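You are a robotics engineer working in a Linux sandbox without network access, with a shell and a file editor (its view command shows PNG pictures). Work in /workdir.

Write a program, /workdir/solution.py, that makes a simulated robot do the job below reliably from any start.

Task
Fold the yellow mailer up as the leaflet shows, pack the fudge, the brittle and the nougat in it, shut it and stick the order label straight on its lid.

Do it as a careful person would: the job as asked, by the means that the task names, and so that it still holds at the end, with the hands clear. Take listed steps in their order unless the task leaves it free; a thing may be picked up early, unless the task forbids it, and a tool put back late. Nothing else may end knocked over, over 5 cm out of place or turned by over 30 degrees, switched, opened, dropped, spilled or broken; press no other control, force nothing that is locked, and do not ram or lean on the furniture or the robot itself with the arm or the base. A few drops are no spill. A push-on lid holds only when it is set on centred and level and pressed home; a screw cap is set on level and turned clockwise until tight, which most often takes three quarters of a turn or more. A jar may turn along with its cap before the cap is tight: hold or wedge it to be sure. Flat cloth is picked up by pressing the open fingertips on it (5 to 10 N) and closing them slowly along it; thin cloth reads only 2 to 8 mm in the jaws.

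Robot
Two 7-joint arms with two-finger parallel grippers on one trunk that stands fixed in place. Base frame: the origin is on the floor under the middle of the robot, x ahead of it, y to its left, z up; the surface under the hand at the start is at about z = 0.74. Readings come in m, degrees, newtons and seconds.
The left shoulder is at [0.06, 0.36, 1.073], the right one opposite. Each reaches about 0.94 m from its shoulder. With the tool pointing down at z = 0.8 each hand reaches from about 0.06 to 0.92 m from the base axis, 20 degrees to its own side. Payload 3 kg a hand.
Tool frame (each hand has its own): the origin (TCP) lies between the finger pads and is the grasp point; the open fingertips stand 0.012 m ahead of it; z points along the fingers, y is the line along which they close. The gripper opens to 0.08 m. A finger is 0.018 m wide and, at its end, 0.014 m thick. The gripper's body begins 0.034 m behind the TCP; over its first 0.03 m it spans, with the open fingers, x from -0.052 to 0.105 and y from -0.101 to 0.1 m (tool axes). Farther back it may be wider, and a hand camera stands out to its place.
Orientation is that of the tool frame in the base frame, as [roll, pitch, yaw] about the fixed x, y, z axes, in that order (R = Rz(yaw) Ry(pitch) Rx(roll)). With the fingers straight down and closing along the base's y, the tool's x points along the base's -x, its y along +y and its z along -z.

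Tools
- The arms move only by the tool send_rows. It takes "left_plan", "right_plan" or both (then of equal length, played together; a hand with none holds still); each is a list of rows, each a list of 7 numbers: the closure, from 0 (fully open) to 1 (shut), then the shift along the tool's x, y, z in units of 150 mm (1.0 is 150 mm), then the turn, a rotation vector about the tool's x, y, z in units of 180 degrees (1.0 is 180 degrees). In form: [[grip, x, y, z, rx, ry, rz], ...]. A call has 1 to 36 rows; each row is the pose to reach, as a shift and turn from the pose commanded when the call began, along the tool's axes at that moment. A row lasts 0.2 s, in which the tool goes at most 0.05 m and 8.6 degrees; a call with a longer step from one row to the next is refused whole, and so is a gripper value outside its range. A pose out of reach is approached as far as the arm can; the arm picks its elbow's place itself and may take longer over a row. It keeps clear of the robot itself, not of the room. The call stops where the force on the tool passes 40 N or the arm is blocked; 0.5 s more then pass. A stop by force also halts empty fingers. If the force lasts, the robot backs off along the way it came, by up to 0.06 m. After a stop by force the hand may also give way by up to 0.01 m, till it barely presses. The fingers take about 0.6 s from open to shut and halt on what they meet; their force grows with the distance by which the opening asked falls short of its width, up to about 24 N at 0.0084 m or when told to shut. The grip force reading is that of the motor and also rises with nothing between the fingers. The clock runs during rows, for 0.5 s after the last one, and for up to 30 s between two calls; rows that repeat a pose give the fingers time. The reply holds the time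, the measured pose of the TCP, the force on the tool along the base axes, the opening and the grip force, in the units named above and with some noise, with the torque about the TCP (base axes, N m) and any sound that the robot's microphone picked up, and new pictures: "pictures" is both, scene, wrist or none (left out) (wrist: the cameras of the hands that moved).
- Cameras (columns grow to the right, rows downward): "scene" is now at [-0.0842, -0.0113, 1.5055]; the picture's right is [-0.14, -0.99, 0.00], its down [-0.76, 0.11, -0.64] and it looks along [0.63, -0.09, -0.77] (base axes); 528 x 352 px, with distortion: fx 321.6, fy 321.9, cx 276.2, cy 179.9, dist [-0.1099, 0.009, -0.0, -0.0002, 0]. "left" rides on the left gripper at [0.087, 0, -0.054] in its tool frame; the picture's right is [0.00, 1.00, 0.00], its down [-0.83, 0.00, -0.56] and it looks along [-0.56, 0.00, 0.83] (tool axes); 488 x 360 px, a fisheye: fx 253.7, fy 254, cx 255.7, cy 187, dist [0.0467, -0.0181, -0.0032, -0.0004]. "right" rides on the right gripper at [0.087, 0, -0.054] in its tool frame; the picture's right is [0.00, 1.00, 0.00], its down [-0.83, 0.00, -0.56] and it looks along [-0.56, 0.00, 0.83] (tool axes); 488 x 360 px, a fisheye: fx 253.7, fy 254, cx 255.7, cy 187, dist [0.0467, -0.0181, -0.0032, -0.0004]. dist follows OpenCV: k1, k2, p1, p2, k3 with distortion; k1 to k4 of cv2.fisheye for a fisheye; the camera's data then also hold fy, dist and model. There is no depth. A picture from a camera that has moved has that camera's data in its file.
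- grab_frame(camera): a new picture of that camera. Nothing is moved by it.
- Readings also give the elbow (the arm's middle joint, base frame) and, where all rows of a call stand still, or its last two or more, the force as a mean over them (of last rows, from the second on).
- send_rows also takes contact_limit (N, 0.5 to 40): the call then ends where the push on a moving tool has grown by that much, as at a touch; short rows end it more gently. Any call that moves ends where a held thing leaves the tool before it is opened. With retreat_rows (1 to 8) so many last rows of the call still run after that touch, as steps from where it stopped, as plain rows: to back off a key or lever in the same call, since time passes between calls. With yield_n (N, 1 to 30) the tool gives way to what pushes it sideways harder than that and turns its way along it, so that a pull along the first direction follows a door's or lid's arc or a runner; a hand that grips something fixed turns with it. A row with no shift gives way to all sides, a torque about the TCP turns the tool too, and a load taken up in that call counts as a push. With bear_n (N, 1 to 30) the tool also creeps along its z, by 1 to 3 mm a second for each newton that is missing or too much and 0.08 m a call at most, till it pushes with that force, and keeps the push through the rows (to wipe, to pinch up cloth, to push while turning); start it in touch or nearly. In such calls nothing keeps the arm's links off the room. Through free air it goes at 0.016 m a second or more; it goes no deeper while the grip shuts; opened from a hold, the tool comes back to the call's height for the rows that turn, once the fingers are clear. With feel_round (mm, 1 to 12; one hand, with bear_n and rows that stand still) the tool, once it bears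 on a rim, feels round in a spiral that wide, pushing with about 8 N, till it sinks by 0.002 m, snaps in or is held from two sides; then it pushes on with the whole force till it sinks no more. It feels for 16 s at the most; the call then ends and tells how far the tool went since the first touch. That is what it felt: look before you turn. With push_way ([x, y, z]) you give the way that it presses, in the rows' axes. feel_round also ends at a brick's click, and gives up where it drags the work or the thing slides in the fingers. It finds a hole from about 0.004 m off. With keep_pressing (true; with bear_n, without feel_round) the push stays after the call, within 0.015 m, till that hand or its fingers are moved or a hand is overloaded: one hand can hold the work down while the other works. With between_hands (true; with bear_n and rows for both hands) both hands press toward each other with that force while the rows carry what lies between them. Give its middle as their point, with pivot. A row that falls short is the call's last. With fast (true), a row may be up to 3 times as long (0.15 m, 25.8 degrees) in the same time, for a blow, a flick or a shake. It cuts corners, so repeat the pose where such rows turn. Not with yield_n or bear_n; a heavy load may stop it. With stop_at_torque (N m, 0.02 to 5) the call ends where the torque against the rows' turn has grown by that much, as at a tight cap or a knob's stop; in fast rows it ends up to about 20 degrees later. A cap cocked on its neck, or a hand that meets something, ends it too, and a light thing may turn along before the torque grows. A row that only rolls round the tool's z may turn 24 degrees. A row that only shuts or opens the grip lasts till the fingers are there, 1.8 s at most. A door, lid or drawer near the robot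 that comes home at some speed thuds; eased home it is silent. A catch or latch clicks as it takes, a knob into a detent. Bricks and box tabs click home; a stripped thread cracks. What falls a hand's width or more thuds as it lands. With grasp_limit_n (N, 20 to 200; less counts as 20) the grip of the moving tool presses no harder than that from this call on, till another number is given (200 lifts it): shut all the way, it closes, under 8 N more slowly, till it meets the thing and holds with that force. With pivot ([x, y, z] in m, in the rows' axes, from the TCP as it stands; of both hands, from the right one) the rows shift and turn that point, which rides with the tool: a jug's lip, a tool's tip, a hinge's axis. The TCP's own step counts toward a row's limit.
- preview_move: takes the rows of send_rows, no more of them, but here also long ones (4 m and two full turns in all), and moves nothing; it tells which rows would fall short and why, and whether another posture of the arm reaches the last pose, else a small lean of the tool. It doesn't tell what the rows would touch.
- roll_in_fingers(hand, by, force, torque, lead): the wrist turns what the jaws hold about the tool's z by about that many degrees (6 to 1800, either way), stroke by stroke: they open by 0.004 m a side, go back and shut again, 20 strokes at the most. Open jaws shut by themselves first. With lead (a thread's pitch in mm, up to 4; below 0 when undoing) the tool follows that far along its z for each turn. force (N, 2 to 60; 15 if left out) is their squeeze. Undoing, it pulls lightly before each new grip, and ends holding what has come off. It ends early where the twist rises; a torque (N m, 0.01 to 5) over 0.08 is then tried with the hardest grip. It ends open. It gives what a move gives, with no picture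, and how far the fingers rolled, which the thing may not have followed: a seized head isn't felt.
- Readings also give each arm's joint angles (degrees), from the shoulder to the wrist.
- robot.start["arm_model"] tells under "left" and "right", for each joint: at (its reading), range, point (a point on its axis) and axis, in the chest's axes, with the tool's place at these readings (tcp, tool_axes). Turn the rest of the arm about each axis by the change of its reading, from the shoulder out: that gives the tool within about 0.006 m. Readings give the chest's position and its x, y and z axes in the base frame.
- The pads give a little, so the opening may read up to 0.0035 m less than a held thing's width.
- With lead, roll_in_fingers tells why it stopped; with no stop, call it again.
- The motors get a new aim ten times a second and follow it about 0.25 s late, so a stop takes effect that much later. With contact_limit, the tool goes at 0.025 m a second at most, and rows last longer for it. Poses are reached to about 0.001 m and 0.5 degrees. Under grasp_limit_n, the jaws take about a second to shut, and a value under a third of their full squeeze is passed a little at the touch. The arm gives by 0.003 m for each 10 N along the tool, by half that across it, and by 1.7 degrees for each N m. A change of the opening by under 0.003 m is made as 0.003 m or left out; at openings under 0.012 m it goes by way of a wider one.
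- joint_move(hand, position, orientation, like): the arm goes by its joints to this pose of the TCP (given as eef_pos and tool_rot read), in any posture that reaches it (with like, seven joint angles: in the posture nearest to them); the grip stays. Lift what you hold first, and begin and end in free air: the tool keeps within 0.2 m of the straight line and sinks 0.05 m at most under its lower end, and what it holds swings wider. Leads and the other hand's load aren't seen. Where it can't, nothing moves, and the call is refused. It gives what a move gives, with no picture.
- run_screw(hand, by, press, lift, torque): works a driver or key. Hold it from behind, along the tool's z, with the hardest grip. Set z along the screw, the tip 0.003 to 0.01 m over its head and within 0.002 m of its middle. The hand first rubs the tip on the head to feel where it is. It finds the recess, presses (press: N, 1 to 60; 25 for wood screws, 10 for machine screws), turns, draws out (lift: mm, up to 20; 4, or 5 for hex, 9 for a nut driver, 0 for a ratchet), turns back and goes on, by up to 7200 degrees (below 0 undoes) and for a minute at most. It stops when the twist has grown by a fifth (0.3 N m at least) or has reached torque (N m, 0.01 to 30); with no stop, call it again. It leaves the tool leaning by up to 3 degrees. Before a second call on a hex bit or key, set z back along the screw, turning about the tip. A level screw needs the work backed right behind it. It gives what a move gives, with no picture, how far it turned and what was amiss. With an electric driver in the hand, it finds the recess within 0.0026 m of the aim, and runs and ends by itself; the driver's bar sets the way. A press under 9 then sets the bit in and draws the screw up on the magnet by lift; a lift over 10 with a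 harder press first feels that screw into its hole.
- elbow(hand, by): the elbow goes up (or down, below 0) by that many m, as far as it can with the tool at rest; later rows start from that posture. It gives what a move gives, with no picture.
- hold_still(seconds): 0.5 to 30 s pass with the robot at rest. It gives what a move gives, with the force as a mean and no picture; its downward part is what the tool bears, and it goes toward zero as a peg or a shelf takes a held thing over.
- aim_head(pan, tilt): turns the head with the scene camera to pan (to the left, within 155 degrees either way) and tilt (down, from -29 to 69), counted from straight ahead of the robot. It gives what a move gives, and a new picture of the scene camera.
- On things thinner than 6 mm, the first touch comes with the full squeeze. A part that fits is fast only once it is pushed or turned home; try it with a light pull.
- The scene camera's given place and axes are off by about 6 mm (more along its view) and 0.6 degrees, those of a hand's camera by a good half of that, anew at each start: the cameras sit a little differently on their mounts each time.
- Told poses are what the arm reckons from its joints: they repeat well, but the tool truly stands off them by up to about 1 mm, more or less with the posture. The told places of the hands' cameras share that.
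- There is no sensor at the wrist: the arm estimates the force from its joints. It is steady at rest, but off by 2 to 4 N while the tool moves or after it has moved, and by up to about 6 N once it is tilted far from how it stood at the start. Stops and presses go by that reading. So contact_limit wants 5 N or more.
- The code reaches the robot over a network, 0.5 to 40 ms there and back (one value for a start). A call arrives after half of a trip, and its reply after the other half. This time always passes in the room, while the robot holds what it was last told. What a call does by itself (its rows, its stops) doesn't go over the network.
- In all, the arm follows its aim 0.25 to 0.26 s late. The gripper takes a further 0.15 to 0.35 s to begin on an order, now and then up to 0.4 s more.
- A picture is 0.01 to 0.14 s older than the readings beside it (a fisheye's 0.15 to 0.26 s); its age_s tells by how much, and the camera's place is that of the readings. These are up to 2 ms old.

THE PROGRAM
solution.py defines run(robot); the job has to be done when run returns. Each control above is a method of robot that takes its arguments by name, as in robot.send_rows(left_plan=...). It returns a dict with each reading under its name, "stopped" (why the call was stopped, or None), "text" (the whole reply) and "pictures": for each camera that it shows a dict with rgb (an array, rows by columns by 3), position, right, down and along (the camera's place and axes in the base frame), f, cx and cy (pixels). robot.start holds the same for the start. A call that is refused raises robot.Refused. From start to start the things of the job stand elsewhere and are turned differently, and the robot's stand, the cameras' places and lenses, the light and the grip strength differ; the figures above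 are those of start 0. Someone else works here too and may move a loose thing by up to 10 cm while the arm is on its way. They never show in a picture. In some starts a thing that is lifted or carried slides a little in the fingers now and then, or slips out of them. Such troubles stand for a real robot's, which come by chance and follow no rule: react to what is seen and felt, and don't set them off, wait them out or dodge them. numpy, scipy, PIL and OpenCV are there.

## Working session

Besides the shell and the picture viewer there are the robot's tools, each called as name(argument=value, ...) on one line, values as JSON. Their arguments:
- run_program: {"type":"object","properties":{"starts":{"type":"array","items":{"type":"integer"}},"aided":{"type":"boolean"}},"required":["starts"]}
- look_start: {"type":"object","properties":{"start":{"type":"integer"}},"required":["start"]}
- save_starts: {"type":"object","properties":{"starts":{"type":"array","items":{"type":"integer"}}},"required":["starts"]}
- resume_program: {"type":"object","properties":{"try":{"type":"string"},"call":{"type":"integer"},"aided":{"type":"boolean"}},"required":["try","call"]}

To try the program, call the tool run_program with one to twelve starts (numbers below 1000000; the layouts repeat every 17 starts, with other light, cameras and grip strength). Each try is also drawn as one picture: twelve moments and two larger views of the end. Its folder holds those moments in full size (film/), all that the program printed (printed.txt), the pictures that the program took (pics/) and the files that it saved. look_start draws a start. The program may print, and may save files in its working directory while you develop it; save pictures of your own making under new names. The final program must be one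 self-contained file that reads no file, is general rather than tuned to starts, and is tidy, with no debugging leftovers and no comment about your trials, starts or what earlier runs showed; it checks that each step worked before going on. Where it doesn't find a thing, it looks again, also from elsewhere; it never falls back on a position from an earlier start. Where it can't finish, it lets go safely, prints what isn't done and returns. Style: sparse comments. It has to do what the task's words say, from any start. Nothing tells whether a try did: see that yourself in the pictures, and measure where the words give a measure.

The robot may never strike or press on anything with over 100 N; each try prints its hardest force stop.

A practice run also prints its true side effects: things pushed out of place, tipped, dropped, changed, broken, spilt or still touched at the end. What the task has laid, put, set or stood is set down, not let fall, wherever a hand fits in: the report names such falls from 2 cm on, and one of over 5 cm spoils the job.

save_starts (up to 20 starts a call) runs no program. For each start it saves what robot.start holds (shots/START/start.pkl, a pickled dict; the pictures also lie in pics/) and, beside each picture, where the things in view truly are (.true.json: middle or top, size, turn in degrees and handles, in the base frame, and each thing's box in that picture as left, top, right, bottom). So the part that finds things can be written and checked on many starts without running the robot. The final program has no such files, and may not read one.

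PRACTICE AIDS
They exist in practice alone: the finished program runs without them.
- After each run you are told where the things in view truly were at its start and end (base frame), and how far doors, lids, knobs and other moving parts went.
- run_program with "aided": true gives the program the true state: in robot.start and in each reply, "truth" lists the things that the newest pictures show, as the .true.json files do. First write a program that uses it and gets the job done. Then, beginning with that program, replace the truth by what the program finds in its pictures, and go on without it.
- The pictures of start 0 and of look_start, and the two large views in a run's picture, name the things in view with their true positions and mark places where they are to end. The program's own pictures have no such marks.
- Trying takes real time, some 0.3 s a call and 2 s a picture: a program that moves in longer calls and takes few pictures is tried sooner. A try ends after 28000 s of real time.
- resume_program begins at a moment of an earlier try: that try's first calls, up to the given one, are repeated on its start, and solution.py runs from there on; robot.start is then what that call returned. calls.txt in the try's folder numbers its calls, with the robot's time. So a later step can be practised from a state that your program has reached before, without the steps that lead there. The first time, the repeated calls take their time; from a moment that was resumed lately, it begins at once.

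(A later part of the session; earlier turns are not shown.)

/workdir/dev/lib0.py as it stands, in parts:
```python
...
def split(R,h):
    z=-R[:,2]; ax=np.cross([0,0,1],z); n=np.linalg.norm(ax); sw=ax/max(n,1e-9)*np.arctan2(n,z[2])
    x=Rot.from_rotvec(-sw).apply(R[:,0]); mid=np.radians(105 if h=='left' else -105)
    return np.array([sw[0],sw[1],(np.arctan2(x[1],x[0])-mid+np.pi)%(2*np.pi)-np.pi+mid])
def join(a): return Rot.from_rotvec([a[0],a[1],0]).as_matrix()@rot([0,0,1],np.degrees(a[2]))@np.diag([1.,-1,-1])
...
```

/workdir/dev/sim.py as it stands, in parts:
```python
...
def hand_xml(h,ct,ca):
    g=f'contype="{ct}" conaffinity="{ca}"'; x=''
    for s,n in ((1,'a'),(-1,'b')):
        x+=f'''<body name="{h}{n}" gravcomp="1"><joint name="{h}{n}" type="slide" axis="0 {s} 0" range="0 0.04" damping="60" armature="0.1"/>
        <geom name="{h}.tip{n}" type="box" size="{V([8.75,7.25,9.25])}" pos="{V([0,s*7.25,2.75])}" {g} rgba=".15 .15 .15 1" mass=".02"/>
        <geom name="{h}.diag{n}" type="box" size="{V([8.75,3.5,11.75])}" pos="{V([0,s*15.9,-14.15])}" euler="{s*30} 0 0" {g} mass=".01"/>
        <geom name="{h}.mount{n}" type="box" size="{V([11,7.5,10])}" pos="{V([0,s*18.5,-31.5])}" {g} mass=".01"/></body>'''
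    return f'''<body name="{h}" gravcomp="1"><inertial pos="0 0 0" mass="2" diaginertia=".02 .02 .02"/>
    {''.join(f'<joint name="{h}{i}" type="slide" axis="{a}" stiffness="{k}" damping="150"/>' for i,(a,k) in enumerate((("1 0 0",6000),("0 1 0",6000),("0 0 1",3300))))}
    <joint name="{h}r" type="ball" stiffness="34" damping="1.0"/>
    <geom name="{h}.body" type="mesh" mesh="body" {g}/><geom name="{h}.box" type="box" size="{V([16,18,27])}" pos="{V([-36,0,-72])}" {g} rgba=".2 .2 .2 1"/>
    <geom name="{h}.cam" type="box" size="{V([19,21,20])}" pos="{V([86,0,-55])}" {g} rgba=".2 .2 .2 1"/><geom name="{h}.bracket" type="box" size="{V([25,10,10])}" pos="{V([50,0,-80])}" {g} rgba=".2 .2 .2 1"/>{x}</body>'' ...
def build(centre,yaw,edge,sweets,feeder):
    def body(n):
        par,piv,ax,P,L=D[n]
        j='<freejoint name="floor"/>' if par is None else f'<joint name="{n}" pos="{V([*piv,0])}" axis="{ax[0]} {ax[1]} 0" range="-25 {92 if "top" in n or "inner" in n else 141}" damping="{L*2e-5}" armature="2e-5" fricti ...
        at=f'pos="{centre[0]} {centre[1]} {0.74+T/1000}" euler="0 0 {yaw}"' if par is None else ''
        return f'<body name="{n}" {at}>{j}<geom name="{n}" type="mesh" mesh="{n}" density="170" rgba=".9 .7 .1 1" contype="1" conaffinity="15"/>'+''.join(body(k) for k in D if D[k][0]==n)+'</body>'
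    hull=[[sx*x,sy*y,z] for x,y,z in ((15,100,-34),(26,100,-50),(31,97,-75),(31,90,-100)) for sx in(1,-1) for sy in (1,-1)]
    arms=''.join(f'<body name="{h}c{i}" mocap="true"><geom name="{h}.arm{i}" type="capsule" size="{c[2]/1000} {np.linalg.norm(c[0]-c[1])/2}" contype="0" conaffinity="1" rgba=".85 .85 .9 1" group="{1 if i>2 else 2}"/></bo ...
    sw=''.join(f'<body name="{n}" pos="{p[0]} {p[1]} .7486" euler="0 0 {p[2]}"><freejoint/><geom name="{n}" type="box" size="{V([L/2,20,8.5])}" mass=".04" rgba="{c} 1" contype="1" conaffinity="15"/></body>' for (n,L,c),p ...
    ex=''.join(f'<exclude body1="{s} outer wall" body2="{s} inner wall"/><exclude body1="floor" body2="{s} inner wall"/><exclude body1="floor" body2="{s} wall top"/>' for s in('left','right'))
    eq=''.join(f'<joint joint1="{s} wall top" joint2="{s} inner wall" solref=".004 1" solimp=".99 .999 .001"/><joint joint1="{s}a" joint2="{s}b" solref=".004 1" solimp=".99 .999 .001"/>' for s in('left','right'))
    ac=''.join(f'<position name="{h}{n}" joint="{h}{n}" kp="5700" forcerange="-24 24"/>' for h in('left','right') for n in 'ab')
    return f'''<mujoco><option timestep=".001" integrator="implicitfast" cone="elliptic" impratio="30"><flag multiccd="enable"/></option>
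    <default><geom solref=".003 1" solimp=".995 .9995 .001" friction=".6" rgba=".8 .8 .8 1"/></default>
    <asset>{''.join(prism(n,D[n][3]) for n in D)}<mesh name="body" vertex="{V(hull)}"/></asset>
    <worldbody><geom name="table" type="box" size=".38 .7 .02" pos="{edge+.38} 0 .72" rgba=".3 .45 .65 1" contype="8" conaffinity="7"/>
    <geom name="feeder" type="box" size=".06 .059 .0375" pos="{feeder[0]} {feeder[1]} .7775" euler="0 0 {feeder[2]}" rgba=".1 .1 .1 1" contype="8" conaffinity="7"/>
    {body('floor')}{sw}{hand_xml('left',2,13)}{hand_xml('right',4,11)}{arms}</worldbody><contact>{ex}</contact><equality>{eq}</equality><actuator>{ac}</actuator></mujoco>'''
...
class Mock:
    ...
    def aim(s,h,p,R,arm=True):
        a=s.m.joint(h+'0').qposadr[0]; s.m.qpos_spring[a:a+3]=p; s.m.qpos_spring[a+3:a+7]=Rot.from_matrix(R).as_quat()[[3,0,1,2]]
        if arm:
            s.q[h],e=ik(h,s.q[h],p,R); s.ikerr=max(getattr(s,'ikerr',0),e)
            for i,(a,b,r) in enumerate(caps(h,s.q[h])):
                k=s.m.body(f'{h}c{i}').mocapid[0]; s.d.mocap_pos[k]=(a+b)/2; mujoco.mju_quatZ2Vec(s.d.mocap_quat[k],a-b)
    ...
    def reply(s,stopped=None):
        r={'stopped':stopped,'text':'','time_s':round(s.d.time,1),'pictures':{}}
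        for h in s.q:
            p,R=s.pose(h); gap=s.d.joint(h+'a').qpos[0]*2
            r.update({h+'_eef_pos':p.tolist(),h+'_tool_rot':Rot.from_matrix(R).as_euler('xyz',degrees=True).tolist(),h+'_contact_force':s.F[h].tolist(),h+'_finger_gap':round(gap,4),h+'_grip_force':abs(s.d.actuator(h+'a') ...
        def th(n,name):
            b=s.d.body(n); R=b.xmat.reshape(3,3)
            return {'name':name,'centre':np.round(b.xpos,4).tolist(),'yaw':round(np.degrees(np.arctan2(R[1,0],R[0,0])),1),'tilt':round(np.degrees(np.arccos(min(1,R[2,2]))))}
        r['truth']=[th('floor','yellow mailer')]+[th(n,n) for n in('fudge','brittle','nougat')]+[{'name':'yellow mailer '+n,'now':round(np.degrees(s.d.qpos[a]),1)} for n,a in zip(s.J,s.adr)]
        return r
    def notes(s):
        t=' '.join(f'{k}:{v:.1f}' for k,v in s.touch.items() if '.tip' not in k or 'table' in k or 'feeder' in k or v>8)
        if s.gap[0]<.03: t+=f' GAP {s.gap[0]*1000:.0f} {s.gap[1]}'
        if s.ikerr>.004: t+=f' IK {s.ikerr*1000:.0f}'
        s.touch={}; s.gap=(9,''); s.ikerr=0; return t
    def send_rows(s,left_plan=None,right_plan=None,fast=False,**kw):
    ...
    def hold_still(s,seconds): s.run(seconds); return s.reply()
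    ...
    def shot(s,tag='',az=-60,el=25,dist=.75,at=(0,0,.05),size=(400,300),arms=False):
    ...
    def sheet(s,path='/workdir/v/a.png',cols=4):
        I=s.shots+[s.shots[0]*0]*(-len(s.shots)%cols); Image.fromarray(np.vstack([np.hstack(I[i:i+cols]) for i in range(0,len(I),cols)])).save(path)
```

```bash
cd /workdir; mkdir -p src; sed -i 's/inertial pos="0 0 0"/inertial pos="0.01 0 -0.05"/' dev/sim.py
cat > src/a_motion.py <<'EOF'
"""Folds the mailer, packs the three sweets, shuts it and labels it. Lengths in mm, angles in degrees."""
import cv2
import numpy as np
from scipy import ndimage, optimize
from scipy.spatial.transform import Rotation

HANDS = ('left', 'right')
OTHER = {'left': 'right', 'right': 'left'}
TIP = 12.2
FINGER = 14.5
FLIP = np.diag([1., -1., -1.])


class Failed(Exception):
    pass


def sin(a):
    return np.sin(np.radians(a))


def cos(a):
    return np.cos(np.radians(a))


def wrap(a, span=360):
    return (a + span / 2) % span - span / 2


def heading(v):
    return np.degrees(np.arctan2(v[1], v[0]))


def turn(vector):
    return cv2.Rodrigues(np.radians(np.asarray(vector, float)))[0]


def spin(a):
    return turn((0, 0, a))


def tilt(lean):
    return turn((-lean[1], lean[0], 0))


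class Pose:
    """A TCP place, the hand camera's bearing, the way the hand leans, and the jaws' opening."""

    def __init__(self, p, az, lean=(0, 0), gap=None):
        self.p, self.az, self.lean, self.gap = np.array(p, float), az, np.array(lean, float), gap

    @property
    def R(self):
        return tilt(self.lean) @ spin(self.az) @ FLIP

    def but(self, shift=(0, 0, 0), **changes):
        return Pose(**{**vars(self), 'p': self.p + shift, **changes})


class Frame:
    """Level axes u, v, h with their origin on the table."""

    def __init__(self, origin, yaw):
        self.o, self.yaw, self.R = np.array(origin, float), wrap(yaw), spin(yaw)

    def world(self, p):
        return self.o + np.asarray(p, float) @ self.R.T

    def local(self, p):
        return (np.asarray(p, float) - self.o) @ self.R

    def sub(self, u, v, yaw=0):
        return Frame(self.world((u, v, 0)), self.yaw + yaw)

    def pose(self, p, az, lean=(0, 0), gap=None, at=(0, 0)):
        """The pose that puts the point `at` of the fingertips' end plane on p."""
        tcp = np.array(p, float) - tilt(lean) @ (at[0], at[1], -TIP)
        return Pose(self.world(tcp), self.yaw + az, self.R[:2, :2] @ lean, gap)


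def unwind(hand, az):
    middle = 113 if hand == 'left' else -113
    return middle + wrap(az - middle)


class Arms:
    def __init__(self, robot):
        self.robot, self.reply = robot, robot.start
        self.aim = {hand: self.measured(hand) for hand in HANDS}

    def gap(self, hand):
        return 1000 * self.reply[hand + '_finger_gap']

    def force(self, hand):
        return np.array(self.reply[hand + '_contact_force'])

    def measured(self, hand):
        R = Rotation.from_euler('xyz', self.reply[hand + '_tool_rot'], degrees=True).as_matrix()
        up = -R[:, 2]
        lean = up[:2] / max(np.hypot(*up[:2]), 1e-9) * np.degrees(np.arccos(min(1, up[2])))
        az = heading(tilt(lean).T @ R[:, 0])
        return Pose(1000 * np.array(self.reply[hand + '_eef_pos']), az, lean, self.gap(hand))

    def rows(self, hand, poses):
        p, R = self.aim[hand].p, self.aim[hand].R
        return [[float(np.clip(1 - q.gap / 80, 0, 1)), *map(float, (q.p - p) @ R / 150),
                 *map(float, Rotation.from_matrix(R.T @ q.R).as_rotvec() / np.pi)] for q in poses]

    def interpolate(self, ways, step, swing):
        last = {hand: self.aim[hand] for hand in ways}
        paths = {hand: [] for hand in ways}
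        for i in range(max(map(len, ways.values()))):
            legs, n = {}, 1
            for hand, way in ways.items():
                a, b = last[hand], way[min(i, len(way) - 1)]
                a = a.but(az=unwind(hand, a.az))
                b = b.but(az=unwind(hand, b.az), gap=a.gap if b.gap is None else b.gap)
                angle = abs(b.az - a.az) + np.linalg.norm(b.lean - a.lean)
                n = max(n, int(np.ceil(max(np.linalg.norm(b.p - a.p) / step, angle / swing) - 1e-6)))
                legs[hand], last[hand] = (a, b), b
            for hand, (a, b) in legs.items():
                paths[hand] += [Pose(a.p + t * (b.p - a.p), a.az + t * (b.az - a.az), a.lean + t * (b.lean - a.lean),
                                     a.gap + t * (b.gap - a.gap)) for t in np.arange(1, n + 1) / n]
        return paths

    def play(self, ways, step=45, swing=8.3, **options):
        """Moves each hand through its poses, in step with the other. False if the move was cut short."""
        paths = self.interpolate(ways, step, swing)
        total = len(next(iter(paths.values())))
        size = 20 if any(np.ptp([q.az for q in path]) > 150 for path in paths.values()) else 36
        for i in range(0, total, size):
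            plans = {hand + '_plan': self.rows(hand, path[i:i + size]) for hand, path in paths.items()}
            self.reply = self.robot.send_rows(**plans, **options)
            for hand, path in paths.items():
                self.aim[hand] = path[i:i + size][-1]
            short = 'as far as the arm can' in self.reply['text']
            if short or self.reply['stopped']:
                for hand in HANDS if self.reply['stopped'] else paths:
                    self.aim[hand] = self.measured(hand).but(gap=self.aim[hand].gap)
                return False
        return True

    def go(self, hand, *way, **options):
        return self.play({hand: way}, **options)

    def grip(self, hand, gap, **options):
        pose = self.aim[hand].but(gap=gap)
        return self.go(hand, pose, pose, **options)

    def wait(self, seconds):
        self.reply = self.robot.hold_still(seconds=seconds)
EOF
cat > dev/dbg.py <<'EOF'

LOG=[]
def log(*a):
    LOG.append(' '.join(str(x) for x in a))
    if QUIET: print(LOG[-1])
    else: open('log.txt','w').write('\n'.join(LOG)+'\n')
QUIET=False
KNOWN={}
def short(n): return ''.join(w[0] for w in n[14:].split())
def note(r):
    for t in r.get('truth') or []: KNOWN[t['name']]=t
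def angs(r): return {short(t['name']):t['now'] for t in r.get('truth') or [] if 'now' in t}
def true_box(r):
    note(r); t=KNOWN['yellow mailer']; return Frame((t['centre'][0]*1000,t['centre'][1]*1000,740),t['yaw'])
def rep(a,tag,F=None):
    r=a.reply; note(r); t=KNOWN.get('yellow mailer'); s=''
    if F is None and t: F=true_box(r)
    for h in HANDS:
        m=a.measured(h); p=F.local(m.p) if F else m.p
        if p[2]<200 or not F: s+=f" {h[0].upper()}{np.round(p,1).tolist()} F{np.round(a.force(h)@F.R if F else a.force(h),1).tolist()} g{a.gap(h):.1f}/{r[h+'_grip_force']:.0f}".replace(', ',',')
    extra=[l[:200] for l in r['text'].split('\n') if 'as far as' in l or 'sound' in l or 'click' in l]
    log(tag,r['time_s'],' '.join(f'{k}={v:.0f}' for k,v in angs(r).items() if abs(v)>0.7),f"[{t['centre'][0]*1000:.0f},{t['centre'][1]*1000:.0f},{t['centre'][2]*1000:.0f} y{t['yaw']} t{t['tilt']}]" if t else '',s,r['stopped'] or '',*extra,a.robot.notes() if hasattr(a.robot,'notes') else '')
    if hasattr(a.robot,'shot') and tag[-1]=='!': a.robot.shot(tag,**getattr(a.robot,'view',{}))
EOF
cat > dev/m.py <<'EOF'
import sys,warnings; sys.path.insert(0,'/workdir/dev')
import sim
from sim import Mock
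def load(*files):
    g={}
    for f in files: exec(compile(open('/workdir/'+f).read(),f,'exec'),g)
    g['QUIET']=True; return g
EOF
cat > dev/f1.py <<'EOF'

def run(robot):
    a=Arms(robot); B=true_box(a.reply); L=58.4
    H=B.sub(0,-58.9); hand='left' if H.world((0,-30,0))[1]>0 else 'right'
    mid=113 if hand=='left' else -113
    az=min((0,180),key=lambda z:abs(wrap(H.yaw+z-mid))); H=H.sub(25 if az==0 else -25,0)
    a.go(OTHER[hand],Pose((450,420 if hand=='right' else -420,1080),180))
    def outer(v,h,lean=-3): return H.pose((0,v,h),az,(0,lean),80,at=(0,-40))
    a.go(hand,outer(-L-5,120),outer(-L-5,10)); a.go(hand,outer(-L-5,0.5),step=2.5); rep(a,'down')
    a.go(hand,outer(-L+3,0.5),step=2.5); H=H.sub(0,3); rep(a,'push')
    va=80-L+FINGER
    def inner(g,lean,dv=0): return H.pose((0,va-(80-g)/2+dv,2.8-3.8),az,(0,lean),g,at=(0,g/2+FINGER))
    a.go(hand,inner(80,-1.2),step=1.5); rep(a,'press')
    lean=-1.2
    for g,nxt in ((76,3),(76,7),(73,13),(70,18),(67,23),(64,28),(61,32)):
        a.grip(hand,g); rep(a,'g%d'%g)
        a.go(hand,inner(g,nxt),swing=1.5); rep(a,'roll%d!'%nxt)
    a.wait(1)
    a.grip(hand,80); rep(a,'open!')
EOF
cat > dev/t1.py <<'EOF'
from m import *
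g=load('src/a_motion.py','dev/dbg.py','dev/f1.py')
r=Mock(centre=(.55,.05),yaw=-98); r.view=dict(az=0,el=8,dist=.45,at=(0,-.07,.04)); g['run'](r); r.sheet()
EOF
cd dev; timeout 300 python t1.py
```

```text
down 6.6  [550,50,741 y-98.0 t0]  L[-25.0,-83.0,14.8] F[0.0,0.0,0.2] g80.0/0  L.tipb>table:0.1
push 7.9  [553,50,741 y-98.1 t0]  L[-25.0,-77.9,14.8] F[-0.0,-0.3,0.1] g80.0/0  L.tipb>table:2.1
press 9.2  [553,50,742 y-98.1 t0]  L[-25.0,-77.7,13.6] F[-0.0,-1.3,11.8] g79.9/0  L.tipb>table:2.0
g76 10.1  [554,49,742 y-98.1 t0]  L[-25.0,-78.7,13.6] F[-0.0,-2.3,11.8] g77.9/5  L.tipb>table:1.2 L.tipb>front wall:8.4
roll3! 11.2 fw=6 [554,49,741 y-98.1 t0]  L[-25.0,-78.2,16.8] F[-0.1,-2.9,9.4] g77.0/3  
g76 12.1 fw=5 [554,49,741 y-98.1 t0]  L[-25.1,-78.3,16.8] F[-0.1,-2.9,9.4] g76.7/2  
roll7! 13.2 fw=10 [554,49,742 y-98.1 t0]  L[-25.1,-77.0,20.3] F[-0.1,-2.3,9.3] g76.3/1  
g73 14.1  [554,49,741 y-98.1 t0]  L[-25.1,-76.6,20.3] F[-0.0,1.4,9.1] g73.1/0  
roll13! 15.4  [554,49,742 y-98.1 t0]  L[-25.1,-74.4,25.3] F[-0.0,1.4,9.8] g72.9/0  
g70 16.3  [554,49,742 y-98.1 t0]  L[-25.1,-73.9,25.0] F[-0.1,4.0,8.8] g70.4/1  L.tipa>floor:9.9
roll18! 17.6  [554,49,742 y-98.1 t0]  L[-25.1,-71.8,28.9] F[-0.1,3.9,9.8] g70.2/0  
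g67 18.5  [554,49,742 y-98.1 t0]  L[-25.1,-71.7,28.5] F[-0.1,4.6,8.7] g67.3/1  
roll23! 19.8  [554,49,742 y-98.1 t0]  L[-25.1,-69.3,32.0] F[-0.1,4.6,10.0] g67.1/0  
g64 20.7  [554,49,742 y-98.1 t0]  L[-25.1,-69.2,31.6] F[-0.1,4.7,8.6] g64.2/1  
roll28! 22.0  [554,49,742 y-98.1 t0]  L[-25.1,-66.6,34.7] F[-0.1,5.0,10.2] g64.0/0  
g61 22.9  [554,49,741 y-98.1 t0]  L[-25.1,-66.6,34.1] F[-0.2,4.2,8.3] g61.0/0  
roll32! 24.0  [554,49,742 y-98.1 t0]  L[-25.1,-64.4,36.3] F[-0.1,4.8,10.3] g60.8/1  
open! 25.9  [554,49,742 y-98.1 t0]  L[-25.1,-67.2,40.3] F[-0.2,-11.4,23.6] g76.1/11  L.tipa>floor:15.8
```

```bash
cd /workdir; cat src/a_motion.py dev/dbg.py dev/f1.py > solution.py; sed -i 's/impratio="30">/impratio="30" noslip_iterations="4">/' dev/sim.py; cd dev; time timeout 300 python t1.py
```

```text
down 6.6  [550,50,741 y-98.0 t0]  L[-25.0,-83.0,14.8] F[0.0,0.0,0.2] g80.0/0  L.tipb>table:0.1
push 7.9  [553,50,741 y-98.1 t0]  L[-25.0,-78.0,14.8] F[-0.0,-0.2,0.1] g80.0/0  L.tipb>table:2.1
press 9.2  [553,50,741 y-98.1 t0]  L[-25.0,-77.7,13.6] F[-0.0,-1.2,11.7] g80.0/0  L.tipb>table:1.9
g76 10.1  [554,49,742 y-98.1 t0]  L[-25.0,-78.6,13.6] F[-0.0,-2.6,11.8] g78.2/6  L.tipb>table:0.9
roll3! 11.2 fw=6 [554,49,742 y-98.1 t0]  L[-25.0,-78.1,16.8] F[-0.0,-2.9,9.4] g77.1/3  
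g76 12.1 fw=6 [554,49,742 y-98.1 t0]  L[-25.0,-78.1,16.8] F[-0.1,-2.9,9.4] g77.1/3  
roll7! 13.2 fw=11 [554,49,741 y-98.1 t0]  L[-25.0,-76.9,20.3] F[-0.1,-2.3,9.3] g76.6/2  
g73 14.1 fw=10 [555,49,742 y-98.1 t0]  L[-25.1,-77.9,20.4] F[-0.1,-2.2,9.4] g74.6/5  
roll13! 15.4 fw=2 [555,49,741 y-98.1 t0]  L[-25.1,-75.2,25.3] F[-0.0,1.9,9.6] g73.0/0  
g70 16.3 fw=2 [555,49,741 y-98.1 t0]  L[-25.1,-74.7,25.0] F[-0.0,4.3,8.7] g70.4/1  
roll18! 17.6 fw=2 [555,49,741 y-98.1 t0]  L[-25.1,-72.5,28.9] F[-0.0,4.4,9.8] g70.2/1  
g67 18.5 fw=2 [555,49,742 y-98.1 t0]  L[-25.1,-72.5,28.5] F[-0.1,4.6,8.6] g67.3/1  
roll23! 19.8 fw=2 [555,49,742 y-98.1 t0]  L[-25.1,-70.0,32.0] F[-0.1,4.7,10.0] g67.1/0  
g64 20.7 fw=2 [555,49,742 y-98.1 t0]  L[-25.1,-70.1,31.6] F[-0.1,4.6,8.5] g64.2/1  
roll28! 22.0 fw=2 [555,49,742 y-98.1 t0]  L[-25.1,-67.4,34.7] F[-0.1,4.9,10.2] g64.0/0  
g61 22.9 fw=2 [555,49,742 y-98.1 t0]  L[-25.1,-67.4,34.1] F[-0.1,4.5,8.3] g61.0/0  
roll32! 24.0 fw=2 [555,49,742 y-98.1 t0]  L[-25.1,-65.1,36.3] F[-0.1,5.2,10.4] g60.8/0  
open! 25.9 fw=2 [555,49,741 y-98.1 t0]  L[-25.1,-68.2,40.3] F[-0.1,-12.7,23.4] g75.9/12  L.tipa>floor:14.9
real	0m10.674s
user	0m10.782s
sys	0m0.096s
```

run_program(starts=[3,8], aided=true)

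```text
start 3: the program crashed; ended at 7 s after 4 calls; force stops 0; side effects: none; picture: runs/021_start3/film.png
truly, at the start (base frame, m): yellow mailer middle [0.605, 0.025, 0.741], turned -128.0 degrees; fudge middle [0.521, 0.269, 0.748], turned 133.0 degrees; yellow mailer inside top [0.608, 0.023, 0.743], turned -128.0 degrees; brittle middle [0.753, 0.376, 0.748], turned 63.0 degrees; nougat middle [0.67, 0.332, 0.748], turned 104.0 degrees; order label middle [0.496, -0.343, 0.815], turned -89.0 degrees; yellow mailer left front ear middle [0.61, 0.174, 0.741], turned to -0.0 degrees (shut 90.0, open 0.0); yellow mailer left inner wall middle [0.723, 0.178, 0.741], turned to 0.0 degrees (shut 90.0, open 0.0); yellow mailer left wall top middle [0.703, 0.153, 0.741], turned to 0.0 degrees (shut 90.0, open 0.0); label feeder middle [0.539, -0.343, 0.777], turned -89.0 degrees; yellow mailer left outer wall middle [0.683, 0.127, 0.741], turned to -0.0 degrees (shut 90.0, open 0.0); yellow mailer right back ear middle [0.6, -0.124, 0.741], turned to 0.0 degrees (shut 90.0, open 0.0); yellow mailer right lid wing middle [0.679, -0.169, 0.741], turned to 0.0 degrees (shut 90.0, open 0.0); yellow mailer right inner wall middle [0.487, -0.128, 0.741], turned to 0.0 degrees (shut 90.0, open 0.0); yellow mailer right wall top middle [0.507, -0.102, 0.741], turned to 0.0 degrees (shut 90.0, open 0.0); yellow mailer right outer wall middle [0.527, -0.076, 0.741], turned to -0.0 degrees (shut 90.0, open 0.0)
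truly, at the end (base frame, m): yellow mailer middle [0.605, 0.025, 0.741], turned -128.0 degrees; fudge middle [0.521, 0.269, 0.748], turned 133.0 degrees; yellow mailer inside top [0.608, 0.023, 0.743], turned -128.0 degrees; brittle middle [0.753, 0.376, 0.748], turned 63.0 degrees; nougat middle [0.67, 0.332, 0.748], turned 104.0 degrees; order label middle [0.496, -0.343, 0.815], turned -89.0 degrees; yellow mailer front wall middle [0.535, 0.079, 0.741], turned to 0.0 degrees (shut 90.0, open 0.0); yellow mailer left front ear middle [0.61, 0.174, 0.741], turned to -0.0 degrees (shut 90.0, open 0.0); yellow mailer left outer wall middle [0.683, 0.127, 0.741], turned to -0.0 degrees (shut 90.0, open 0.0); yellow mailer right front ear middle [0.462, -0.018, 0.741], turned to -0.0 degrees (shut 90.0, open 0.0); yellow mailer left wall top middle [0.703, 0.153, 0.741], turned to 0.0 degrees (shut 90.0, open 0.0); yellow mailer back wall middle [0.675, -0.029, 0.741], turned to -0.0 degrees (shut 90.0, open 0.0); yellow mailer right outer wall middle [0.527, -0.076, 0.741], turned to -0.0 degrees (shut 90.0, open 0.0); yellow mailer left inner wall middle [0.723, 0.178, 0.741], turned to 0.0 degrees (shut 90.0, open 0.0); yellow mailer left back ear middle [0.748, 0.068, 0.741], turned to 0.0 degrees (shut 90.0, open 0.0); yellow mailer right wall top middle [0.507, -0.102, 0.741], turned to 0.0 degrees (shut 90.0, open 0.0)
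truly, parts that move: yellow mailer left front ear turns from 90 (shut) to 0 (open) degrees: -0 at the start, -0 to -0 on the way, -0 at the end; yellow mailer left inner wall turns from 90 (shut) to 0 (open) degrees: 0 at the start, 0 to 0 on the way, 0 at the end; yellow mailer left wall top turns from 90 (shut) to 0 (open) degrees: 0 at the start, 0 to 0 on the way, 0 at the end; yellow mailer left outer wall turns from 90 (shut) to 0 (open) degrees: -0 at the start, -0 to -0 on the way, -0 at the end; yellow mailer right back ear turns from 90 (shut) to 0 (open) degrees: 0 at the start, 0 to 0 on the way, 0 at the end; yellow mailer right lid wing turns from 90 (shut) to 0 (open) degrees: 0 at the start, 0 to 0 on the way, 0 at the end; yellow mailer right inner wall turns from 90 (shut) to 0 (open) degrees: 0 at the start, 0 to 0 on the way, 0 at the end; yellow mailer right wall top turns from 90 (shut) to 0 (open) degrees: 0 at the start, 0 to 0 on the way, 0 at the end
Traceback (most recent call last):
  File "solution.py", line 183, in run
    a.go(hand,outer(-L-5,120),outer(-L-5,10)); a.go(hand,outer(-L-5,0.5),step=2.5); rep(a,'down')
                                                                                    ~~~^^^^^^^^^^
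  File "solution.py", line 173, in rep
    log(tag,r['time_s'],' '.join(f'{k}={v:.0f}' for k,v in angs(r).items() if abs(v)>0.7),f"[{t['centre'][0]*1000:.0f},{t['centre'][1]*1000:.0f},{t['centre'][2]*1000:.0f} y{t['yaw']} t{t['tilt']}]" if t else '',s,r['stopped'] or '',*extra,a.robot.notes() if hasattr(a.robot,'notes') else '')
                                                                                                                                                                                                                                               ~~~~~~~~~~~~~^^
Refused: no such method

start 8: the program crashed; ended at 7 s after 4 calls; force stops 0; side effects: none; picture: runs/021_start8/film.png
truly, at the start (base frame, m): yellow mailer middle [0.556, 0.114, 0.741], turned 174.0 degrees; fudge middle [0.411, 0.294, 0.748], turned 172.0 degrees; yellow mailer inside top [0.556, 0.11, 0.743], turned 174.0 degrees; brittle middle [0.407, 0.403, 0.748], turned -26.0 degrees; nougat middle [0.603, 0.367, 0.748], turned -37.0 degrees; order label middle [0.624, -0.232, 0.815], turned -113.0 degrees; yellow mailer right lid wing middle [0.429, -0.05, 0.741], turned to 0.0 degrees (shut 90.0, open 0.0); yellow mailer lid middle [0.537, -0.061, 0.741], turned to -0.0 degrees (shut 90.0, open 0.0); yellow mailer tuck flap middle [0.528, -0.144, 0.741], turned to -0.0 degrees (shut 90.0, open 0.0); yellow mailer back wall middle [0.546, 0.025, 0.741], turned to -0.0 degrees (shut 90.0, open 0.0); yellow mailer right back ear middle [0.426, 0.04, 0.741], turned to 0.0 degrees (shut 90.0, open 0.0); yellow mailer left lid wing middle [0.645, -0.074, 0.741], turned to 0.0 degrees (shut 90.0, open 0.0); yellow mailer right outer wall middle [0.429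, 0.127, 0.741], turned to -0.0 degrees (shut 90.0, open 0.0); yellow mailer left back ear middle [0.667, 0.014, 0.741], turned to 0.0 degrees (shut 90.0, open 0.0); yellow mailer right wall top middle [0.396, 0.131, 0.741], turned to 0.0 degrees (shut 90.0, open 0.0); yellow mailer right inner wall middle [0.364, 0.134, 0.741], turned to 0.0 degrees (shut 90.0, open 0.0)
truly, at the end (base frame, m): yellow mailer middle [0.556, 0.114, 0.741], turned 174.0 degrees; fudge middle [0.411, 0.294, 0.748], turned 172.0 degrees; yellow mailer inside top [0.556, 0.11, 0.743], turned 174.0 degrees; brittle middle [0.407, 0.403, 0.748], turned -26.0 degrees; nougat middle [0.603, 0.367, 0.748], turned -37.0 degrees; order label middle [0.624, -0.232, 0.815], turned -113.0 degrees; yellow mailer front wall middle [0.565, 0.201, 0.741], turned to 0.0 degrees (shut 90.0, open 0.0); yellow mailer right front ear middle [0.445, 0.213, 0.741], turned to -0.0 degrees (shut 90.0, open 0.0); yellow mailer right outer wall middle [0.429, 0.127, 0.741], turned to -0.0 degrees (shut 90.0, open 0.0); yellow mailer left front ear middle [0.686, 0.187, 0.741], turned to -0.0 degrees (shut 90.0, open 0.0); yellow mailer right wall top middle [0.396, 0.131, 0.741], turned to 0.0 degrees (shut 90.0, open 0.0); yellow mailer back wall middle [0.546, 0.025, 0.741], turned to -0.0 degrees (shut 90.0, open 0.0); yellow mailer left outer wall middle [0.683, 0.1, 0.741], turned to -0.0 degrees (shut 90.0, open 0.0); yellow mailer right inner wall middle [0.364, 0.134, 0.741], turned to 0.0 degrees (shut 90.0, open 0.0); yellow mailer right back ear middle [0.426, 0.04, 0.741], turned to 0.0 degrees (shut 90.0, open 0.0); yellow mailer left wall top middle [0.716, 0.096, 0.741], turned to 0.0 degrees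 (shut 90.0, open 0.0)
truly, parts that move: yellow mailer right lid wing turns from 90 (shut) to 0 (open) degrees: 0 at the start, 0 to 0 on the way, 0 at the end; yellow mailer lid turns from 90 (shut) to 0 (open) degrees: -0 at the start, -0 to -0 on the way, -0 at the end; yellow mailer tuck flap turns from 90 (shut) to 0 (open) degrees: -0 at the start, -0 to -0 on the way, -0 at the end; yellow mailer back wall turns from 90 (shut) to 0 (open) degrees: -0 at the start, -0 to -0 on the way, -0 at the end; yellow mailer right back ear turns from 90 (shut) to 0 (open) degrees: 0 at the start, 0 to 0 on the way, 0 at the end; yellow mailer left lid wing turns from 90 (shut) to 0 (open) degrees: 0 at the start, 0 to 0 on the way, 0 at the end; yellow mailer right outer wall turns from 90 (shut) to 0 (open) degrees: -0 at the start, -0 to -0 on the way, -0 at the end; yellow mailer left back ear turns from 90 (shut) to 0 (open) degrees: 0 at the start, 0 to 0 on the way, 0 at the end
Traceback (most recent call last):
  File "solution.py", line 183, in run
    a.go(hand,outer(-L-5,120),outer(-L-5,10)); a.go(hand,outer(-L-5,0.5),step=2.5); rep(a,'down')
                                                                                    ~~~^^^^^^^^^^
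  File "solution.py", line 173, in rep
    log(tag,r['time_s'],' '.join(f'{k}={v:.0f}' for k,v in angs(r).items() if abs(v)>0.7),f"[{t['centre'][0]*1000:.0f},{t['centre'][1]*1000:.0f},{t['centre'][2]*1000:.0f} y{t['yaw']} t{t['tilt']}]" if t else '',s,r['stopped'] or '',*extra,a.robot.notes() if hasattr(a.robot,'notes') else '')
                                                                                                                                                                                                                                               ~~~~~~~~~~~~~^^
Refused: no such method
```

```bash
cd /workdir; sed -i "s/if hasattr(a.robot,'notes') else/if QUIET else/; s/if hasattr(a.robot,'shot') and/if QUIET and/" dev/dbg.py
python - <<'EOF'
s=open('dev/f1.py').read()
s=s.replace("2.8-3.8","2.8-dep").replace("    va=80","    dep=5.5 if B.yaw<0 else 3.8\n    va=80")
s=s.replace("((76,3),(76,7),(73,13),(70,18),(67,23),(64,28),(61,32))","((74,3),(71,8),(68,14),(65,20),(62,26),(59,32))")
s=s.replace("a.grip(hand,80); rep(a,'open!')","a.go(hand,a.aim[hand].but((0,0,7))); rep(a,'off!')")
open('dev/f1.py','w').write(s)
EOF
cat src/a_motion.py dev/dbg.py dev/f1.py > solution.py; cd dev; timeout 300 python t1.py
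```

```text
down 6.6  [550,50,741 y-98.0 t0]  L[-25.0,-83.0,14.8] F[0.0,0.0,0.2] g80.0/0  L.tipb>table:0.1
push 7.9  [553,50,741 y-98.1 t0]  L[-25.0,-78.0,14.8] F[-0.0,-0.2,0.1] g80.0/0  L.tipb>table:2.1
press 9.4  [553,50,742 y-98.1 t0]  L[-25.0,-77.7,13.6] F[-0.0,-1.3,17.3] g79.9/0  L.tipb>table:2.7
g74 10.3  [554,49,742 y-98.1 t0]  L[-25.0,-79.2,13.6] F[-0.0,-2.9,17.4] g76.8/8  L.tipb>table:2.1 L.tipb>front wall:11.1
roll3! 11.4 fw=5 [554,49,742 y-98.1 t0]  L[-25.0,-78.4,16.5] F[-0.0,-3.8,14.1] g76.6/7  L.tipb>table:0.6 L.tipa>floor:8.2 L.tipb>front wall:10.0
g71 12.3 fw=5 [556,49,741 y-98.1 t0]  L[-25.0,-80.1,16.4] F[-0.1,-4.8,14.1] g73.2/6  L.tipb>front wall:12.5
roll8! 13.6 fw=12 [556,49,742 y-98.1 t0]  L[-25.0,-78.5,20.7] F[-0.1,-4.2,14.5] g72.7/5  L.tipb>front wall:9.0
g68 14.5 fw=10 [557,49,742 y-98.2 t0]  L[-25.0,-79.8,20.7] F[-0.1,-4.3,14.5] g70.3/7  L.tipb>front wall:10.7
roll14! 15.8 fw=4 [557,49,741 y-98.2 t0]  L[-25.0,-76.8,25.3] F[-0.1,1.9,14.5] g67.8/1  L.tipa>floor:8.0 L.tipb>front wall:9.6
g65 16.7 fw=3 [557,49,742 y-98.2 t0]  L[-25.0,-76.0,25.0] F[-0.0,6.1,13.6] g65.5/1  
roll20! 18.0 fw=3 [557,49,742 y-98.2 t0]  L[-25.0,-73.4,29.3] F[-0.0,6.1,14.7] g65.2/1  
g62 18.9 fw=3 [557,49,742 y-98.2 t0]  L[-25.0,-73.3,28.9] F[-0.1,6.7,13.5] g62.4/1  L.tipa>floor:8.0
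roll26! 20.2 fw=3 [557,49,742 y-98.2 t0]  L[-25.0,-70.2,32.8] F[-0.1,7.0,15.1] g62.0/0  
g59 21.1 fw=3 [557,49,742 y-98.2 t0]  L[-25.0,-70.1,32.2] F[-0.2,7.3,13.3] g59.2/1  L.tipa>floor:9.9
roll32! 22.4 fw=3 [557,49,742 y-98.2 t0]  L[-24.9,-66.7,35.6] F[-0.2,7.9,15.3] g58.8/1  
off! 24.1 fw=3 [557,49,742 y-98.2 t0]  L[-24.9,-68.0,38.0] F[0.0,0.0,0.0] g59.0/0  L.tipa>floor:10.5
```

run_program(starts=[3,8], aided=true)

```text
start 3: the program ran to its end; ended at 27 s after 19 calls; force stops 0; side effects: none; picture: runs/022_start3/film.png
truly, at the start (base frame, m): yellow mailer middle [0.605, 0.025, 0.741], turned -128.0 degrees; fudge middle [0.521, 0.269, 0.748], turned 133.0 degrees; yellow mailer inside top [0.608, 0.023, 0.743], turned -128.0 degrees; brittle middle [0.753, 0.376, 0.748], turned 63.0 degrees; nougat middle [0.67, 0.332, 0.748], turned 104.0 degrees; order label middle [0.496, -0.343, 0.815], turned -89.0 degrees; yellow mailer left front ear middle [0.61, 0.174, 0.741], turned to -0.0 degrees (shut 90.0, open 0.0); yellow mailer left inner wall middle [0.723, 0.178, 0.741], turned to 0.0 degrees (shut 90.0, open 0.0); yellow mailer left wall top middle [0.703, 0.153, 0.741], turned to 0.0 degrees (shut 90.0, open 0.0); label feeder middle [0.539, -0.343, 0.777], turned -89.0 degrees; yellow mailer left outer wall middle [0.683, 0.127, 0.741], turned to -0.0 degrees (shut 90.0, open 0.0); yellow mailer right back ear middle [0.6, -0.124, 0.741], turned to 0.0 degrees (shut 90.0, open 0.0); yellow mailer right lid wing middle [0.679, -0.169, 0.741], turned to 0.0 degrees (shut 90.0, open 0.0); yellow mailer right inner wall middle [0.487, -0.128, 0.741], turned to 0.0 degrees (shut 90.0, open 0.0); yellow mailer right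 wall top middle [0.507, -0.102, 0.741], turned to 0.0 degrees (shut 90.0, open 0.0); yellow mailer right outer wall middle [0.527, -0.076, 0.741], turned to -0.0 degrees (shut 90.0, open 0.0)
truly, at the end (base frame, m): yellow mailer middle [0.608, 0.023, 0.742], turned -128.0 degrees; fudge middle [0.521, 0.269, 0.748], turned 133.0 degrees; yellow mailer inside top [0.611, 0.02, 0.743], turned -128.0 degrees; brittle middle [0.753, 0.376, 0.748], turned 63.0 degrees; nougat middle [0.67, 0.332, 0.748], turned 104.0 degrees; order label middle [0.496, -0.343, 0.815], turned -89.0 degrees; yellow mailer front wall middle [0.538, 0.077, 0.742], turned to 0.2 degrees (shut 90.0, open 0.0); yellow mailer left front ear middle [0.614, 0.172, 0.742], turned to 0.0 degrees (shut 90.0, open 0.0); yellow mailer left outer wall middle [0.687, 0.124, 0.742], turned to 0.0 degrees (shut 90.0, open 0.0); yellow mailer right front ear middle [0.465, -0.019, 0.742], turned to 0.0 degrees (shut 90.0, open 0.0); yellow mailer left wall top middle [0.707, 0.149, 0.742], turned to -0.0 degrees (shut 90.0, open 0.0); yellow mailer back wall middle [0.678, -0.032, 0.742], turned to -0.0 degrees (shut 90.0, open 0.0); yellow mailer right outer wall middle [0.529, -0.078, 0.742], turned to 0.0 degrees (shut 90.0, open 0.0); yellow mailer left back ear middle [0.751, 0.064, 0.742], turned to 0.0 degrees (shut 90.0, open 0.0); yellow mailer left inner wall middle [0.727, 0.175, 0.742], turned to -0.0 degrees (shut 90.0, open 0.0); yellow mailer right wall top middle [0.509, -0.104, 0.742], turned to -0.0 degrees (shut 90.0, open 0.0)
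truly, parts that move: yellow mailer left front ear turns from 90 (shut) to 0 (open) degrees: -0 at the start, -0 to -0 on the way, 0 at the end; yellow mailer left inner wall turns from 90 (shut) to 0 (open) degrees: 0 at the start, 0 to 0 on the way, -0 at the end; yellow mailer left wall top turns from 90 (shut) to 0 (open) degrees: 0 at the start, 0 to 0 on the way, -0 at the end; yellow mailer left outer wall turns from 90 (shut) to 0 (open) degrees: -0 at the start, -0 to -0 on the way, 0 at the end; yellow mailer right back ear turns from 90 (shut) to 0 (open) degrees: 0 at the start, 0 to 0 on the way, 0 at the end; yellow mailer right lid wing turns from 90 (shut) to 0 (open) degrees: 0 at the start, 0 to 0 on the way, 0 at the end; yellow mailer right inner wall turns from 90 (shut) to 0 (open) degrees: 0 at the start, 0 to 0 on the way, 0 at the end; yellow mailer right wall top turns from 90 (shut) to 0 (open) degrees: 0 at the start, 0 to 0 on the way, -0 at the end

start 8: the program ran to its end; ended at 28 s after 19 calls; force stops 1, the hardest at 40 N; side effects: none; picture: runs/022_start8/film.png
truly, at the start (base frame, m): yellow mailer middle [0.556, 0.114, 0.741], turned 174.0 degrees; fudge middle [0.411, 0.294, 0.748], turned 172.0 degrees; yellow mailer inside top [0.556, 0.11, 0.743], turned 174.0 degrees; brittle middle [0.407, 0.403, 0.748], turned -26.0 degrees; nougat middle [0.603, 0.367, 0.748], turned -37.0 degrees; order label middle [0.624, -0.232, 0.815], turned -113.0 degrees; yellow mailer right lid wing middle [0.429, -0.05, 0.741], turned to 0.0 degrees (shut 90.0, open 0.0); yellow mailer lid middle [0.537, -0.061, 0.741], turned to -0.0 degrees (shut 90.0, open 0.0); yellow mailer tuck flap middle [0.528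, -0.144, 0.741], turned to -0.0 degrees (shut 90.0, open 0.0); yellow mailer back wall middle [0.546, 0.025, 0.741], turned to -0.0 degrees (shut 90.0, open 0.0); yellow mailer right back ear middle [0.426, 0.04, 0.741], turned to 0.0 degrees (shut 90.0, open 0.0); yellow mailer left lid wing middle [0.645, -0.074, 0.741], turned to 0.0 degrees (shut 90.0, open 0.0); yellow mailer right outer wall middle [0.429, 0.127, 0.741], turned to -0.0 degrees (shut 90.0, open 0.0); yellow mailer left back ear middle [0.667, 0.014, 0.741], turned to 0.0 degrees (shut 90.0, open 0.0); yellow mailer right wall top middle [0.396, 0.131, 0.741], turned to 0.0 degrees (shut 90.0, open 0.0); yellow mailer right inner wall middle [0.364, 0.134, 0.741], turned to 0.0 degrees (shut 90.0, open 0.0)
truly, at the end (base frame, m): yellow mailer middle [0.555, 0.106, 0.742], turned 174.0 degrees; fudge middle [0.411, 0.294, 0.748], turned 172.0 degrees; yellow mailer inside top [0.555, 0.102, 0.743], turned 174.0 degrees; brittle middle [0.407, 0.403, 0.748], turned -26.0 degrees; nougat middle [0.603, 0.367, 0.748], turned -37.0 degrees; order label middle [0.624, -0.232, 0.815], turned -113.0 degrees; yellow mailer front wall middle [0.564, 0.194, 0.742], turned to 0.2 degrees (shut 90.0, open 0.0); yellow mailer right front ear middle [0.444, 0.205, 0.742], turned to 0.0 degrees (shut 90.0, open 0.0); yellow mailer right outer wall middle [0.428, 0.119, 0.742], turned to 0.0 degrees (shut 90.0, open 0.0); yellow mailer left front ear middle [0.685, 0.18, 0.742], turned to 0.0 degrees (shut 90.0, open 0.0); yellow mailer right wall top middle [0.395, 0.123, 0.742], turned to 0.0 degrees (shut 90.0, open 0.0); yellow mailer back wall middle [0.546, 0.018, 0.741], turned to -0.0 degrees (shut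 90.0, open 0.0); yellow mailer left outer wall middle [0.682, 0.093, 0.742], turned to 0.0 degrees (shut 90.0, open 0.0); yellow mailer right inner wall middle [0.363, 0.126, 0.742], turned to 0.0 degrees (shut 90.0, open 0.0); yellow mailer right back ear middle [0.426, 0.032, 0.742], turned to 0.0 degrees (shut 90.0, open 0.0); yellow mailer left wall top middle [0.715, 0.09, 0.742], turned to -0.0 degrees (shut 90.0, open 0.0)
truly, parts that move: yellow mailer right lid wing turns from 90 (shut) to 0 (open) degrees: 0 at the start, 0 to 0 on the way, 0 at the end; yellow mailer lid turns from 90 (shut) to 0 (open) degrees: -0 at the start, -0 to -0 on the way, -0 at the end; yellow mailer tuck flap turns from 90 (shut) to 0 (open) degrees: -0 at the start, -0 to -0 on the way, -0 at the end; yellow mailer back wall turns from 90 (shut) to 0 (open) degrees: -0 at the start, -0 to -0 on the way, -0 at the end; yellow mailer right back ear turns from 90 (shut) to 0 (open) degrees: 0 at the start, 0 to 0 on the way, 0 at the end; yellow mailer left lid wing turns from 90 (shut) to 0 (open) degrees: 0 at the start, 0 to 0 on the way, 0 at the end; yellow mailer right outer wall turns from 90 (shut) to 0 (open) degrees: -0 at the start, -0 to -0 on the way, 0 at the end; yellow mailer left back ear turns from 90 (shut) to 0 (open) degrees: 0 at the start, 0 to 0 on the way, 0 at the end
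```

```bash
cd /workdir; cat runs/022_start*/log.txt
```

```text
down 7.3  [605,25,741 y-128.0 t0]  L[-24.8,-82.6,15.0] F[-3.5,-1.5,2.2] g80.1/0  
push 8.7  [608,23,742 y-128.0 t0]  L[-24.1,-78.9,15.1] F[-2.8,-5.0,4.5] g80.1/0  
press 10.2  [609,22,741 y-128.0 t0]  L[-24.4,-78.8,13.7] F[-0.7,-6.5,10.9] g79.8/0  
g74 11.3  [612,20,741 y-128.0 t0]  L[-24.1,-82.3,13.7] F[-1.2,-5.8,10.4] g73.8/0  
roll3! 12.4  [612,20,741 y-128.0 t0]  L[-24.2,-81.3,16.5] F[-2.2,-3.6,7.7] g73.3/0  
g71 13.3  [611,20,741 y-128.0 t0]  L[-24.6,-79.9,16.5] F[-3.1,-1.3,5.4] g70.5/0  
roll8! 14.6  [611,20,741 y-128.0 t0]  L[-24.6,-78.1,20.5] F[-3.2,-1.0,5.1] g70.5/0  
g68 16.0  [611,20,741 y-128.0 t0]  L[-24.8,-77.5,20.3] F[-1.9,0.6,4.9] g67.6/0  
roll14! 17.4  [611,20,741 y-128.0 t0]  L[-24.7,-75.6,24.9] F[-3.5,-0.6,5.2] g67.3/0  
g65 18.3  [610,21,741 y-128.0 t0]  L[-24.8,-73.5,24.5] F[-1.9,0.2,4.2] g64.2/0  
roll20! 19.6  [610,21,741 y-128.0 t0]  L[-24.4,-71.4,28.9] F[-1.5,-0.7,3.2] g64.0/0  
g62 21.0  [609,22,741 y-128.0 t0]  L[-24.4,-69.7,28.7] F[-1.5,1.4,2.8] g61.1/1  
roll26! 22.3  [609,22,741 y-128.0 t0]  L[-24.6,-66.8,32.2] F[-2.6,-2.0,6.4] g60.3/0  
g59 23.2  [609,22,741 y-128.0 t0]  L[-24.6,-66.8,32.2] F[-3.1,-1.8,5.4] g60.3/0  
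roll32! 24.5  [609,22,741 y-128.0 t0]  L[-24.4,-63.5,35.5] F[-3.7,-0.6,6.9] g60.3/0  
off! 27.4  [608,23,742 y-128.0 t0]  L[-24.2,-64.7,38.2] F[-1.7,0.2,-2.6] g58.0/0  
down 7.1  [556,114,741 y174.0 t0]  L[24.7,-83.3,15.1] F[3.5,0.7,1.0] g80.0/0  
push 8.4  [556,111,742 y174.0 t0]  L[25.0,-78.4,15.1] F[2.8,-2.4,3.0] g80.0/0  
press 9.8  [556,110,741 y174.0 t0]  L[24.6,-78.5,13.9] F[4.7,-3.3,10.1] g80.0/0  
g74 10.8  [554,101,742 y174.0 t0]  L[23.8,-87.3,14.2] F[1.9,-0.6,0.8] g79.8/0 stopped in row 1 (left hand): the force on the tool passed its limit at 40 N (the readings are from after the stop); the commanded pose is now the measured one 
roll3! 12.2  [554,101,741 y174.0 t0]  L[24.0,-86.8,17.1] F[4.4,-1.6,9.0] g73.9/0  
g71 13.1  [555,102,741 y174.0 t0]  L[24.6,-84.9,17.0] F[2.6,0.2,6.8] g71.1/1  
roll8! 14.5  [555,102,741 y174.0 t0]  L[24.6,-83.5,20.9] F[3.5,-1.6,6.7] g70.5/0  
g68 15.9  [555,103,741 y174.0 t0]  L[24.1,-82.1,20.9] F[2.1,-0.3,5.8] g67.6/0  
roll14! 17.2  [555,103,741 y174.0 t0]  L[24.1,-79.9,25.5] F[-1.3,-1.2,5.2] g67.3/0  
g65 18.7  [555,104,741 y174.0 t0]  L[24.1,-78.6,25.1] F[0.4,1.0,4.6] g64.4/0  
roll20! 20.0  [555,104,741 y174.0 t0]  L[24.0,-76.0,29.2] F[-0.4,-0.8,7.3] g63.8/0  
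g62 21.5  [556,105,741 y174.0 t0]  L[24.7,-74.5,28.9] F[0.2,1.8,5.9] g60.9/0  
roll26! 22.8  [556,105,741 y174.0 t0]  L[25.0,-71.9,32.5] F[-0.2,1.0,9.2] g60.3/0  
g59 23.7  [556,105,741 y174.0 t0]  L[25.0,-71.9,32.5] F[-0.4,1.3,9.0] g60.3/0  
roll32! 25.1  [556,106,741 y174.0 t0]  L[25.0,-67.9,35.9] F[0.6,1.7,9.1] g60.3/0  
off! 28.0  [555,106,742 y174.0 t0]  L[24.4,-69.4,38.8] F[-0.4,0.1,1.0] g57.7/0  
```

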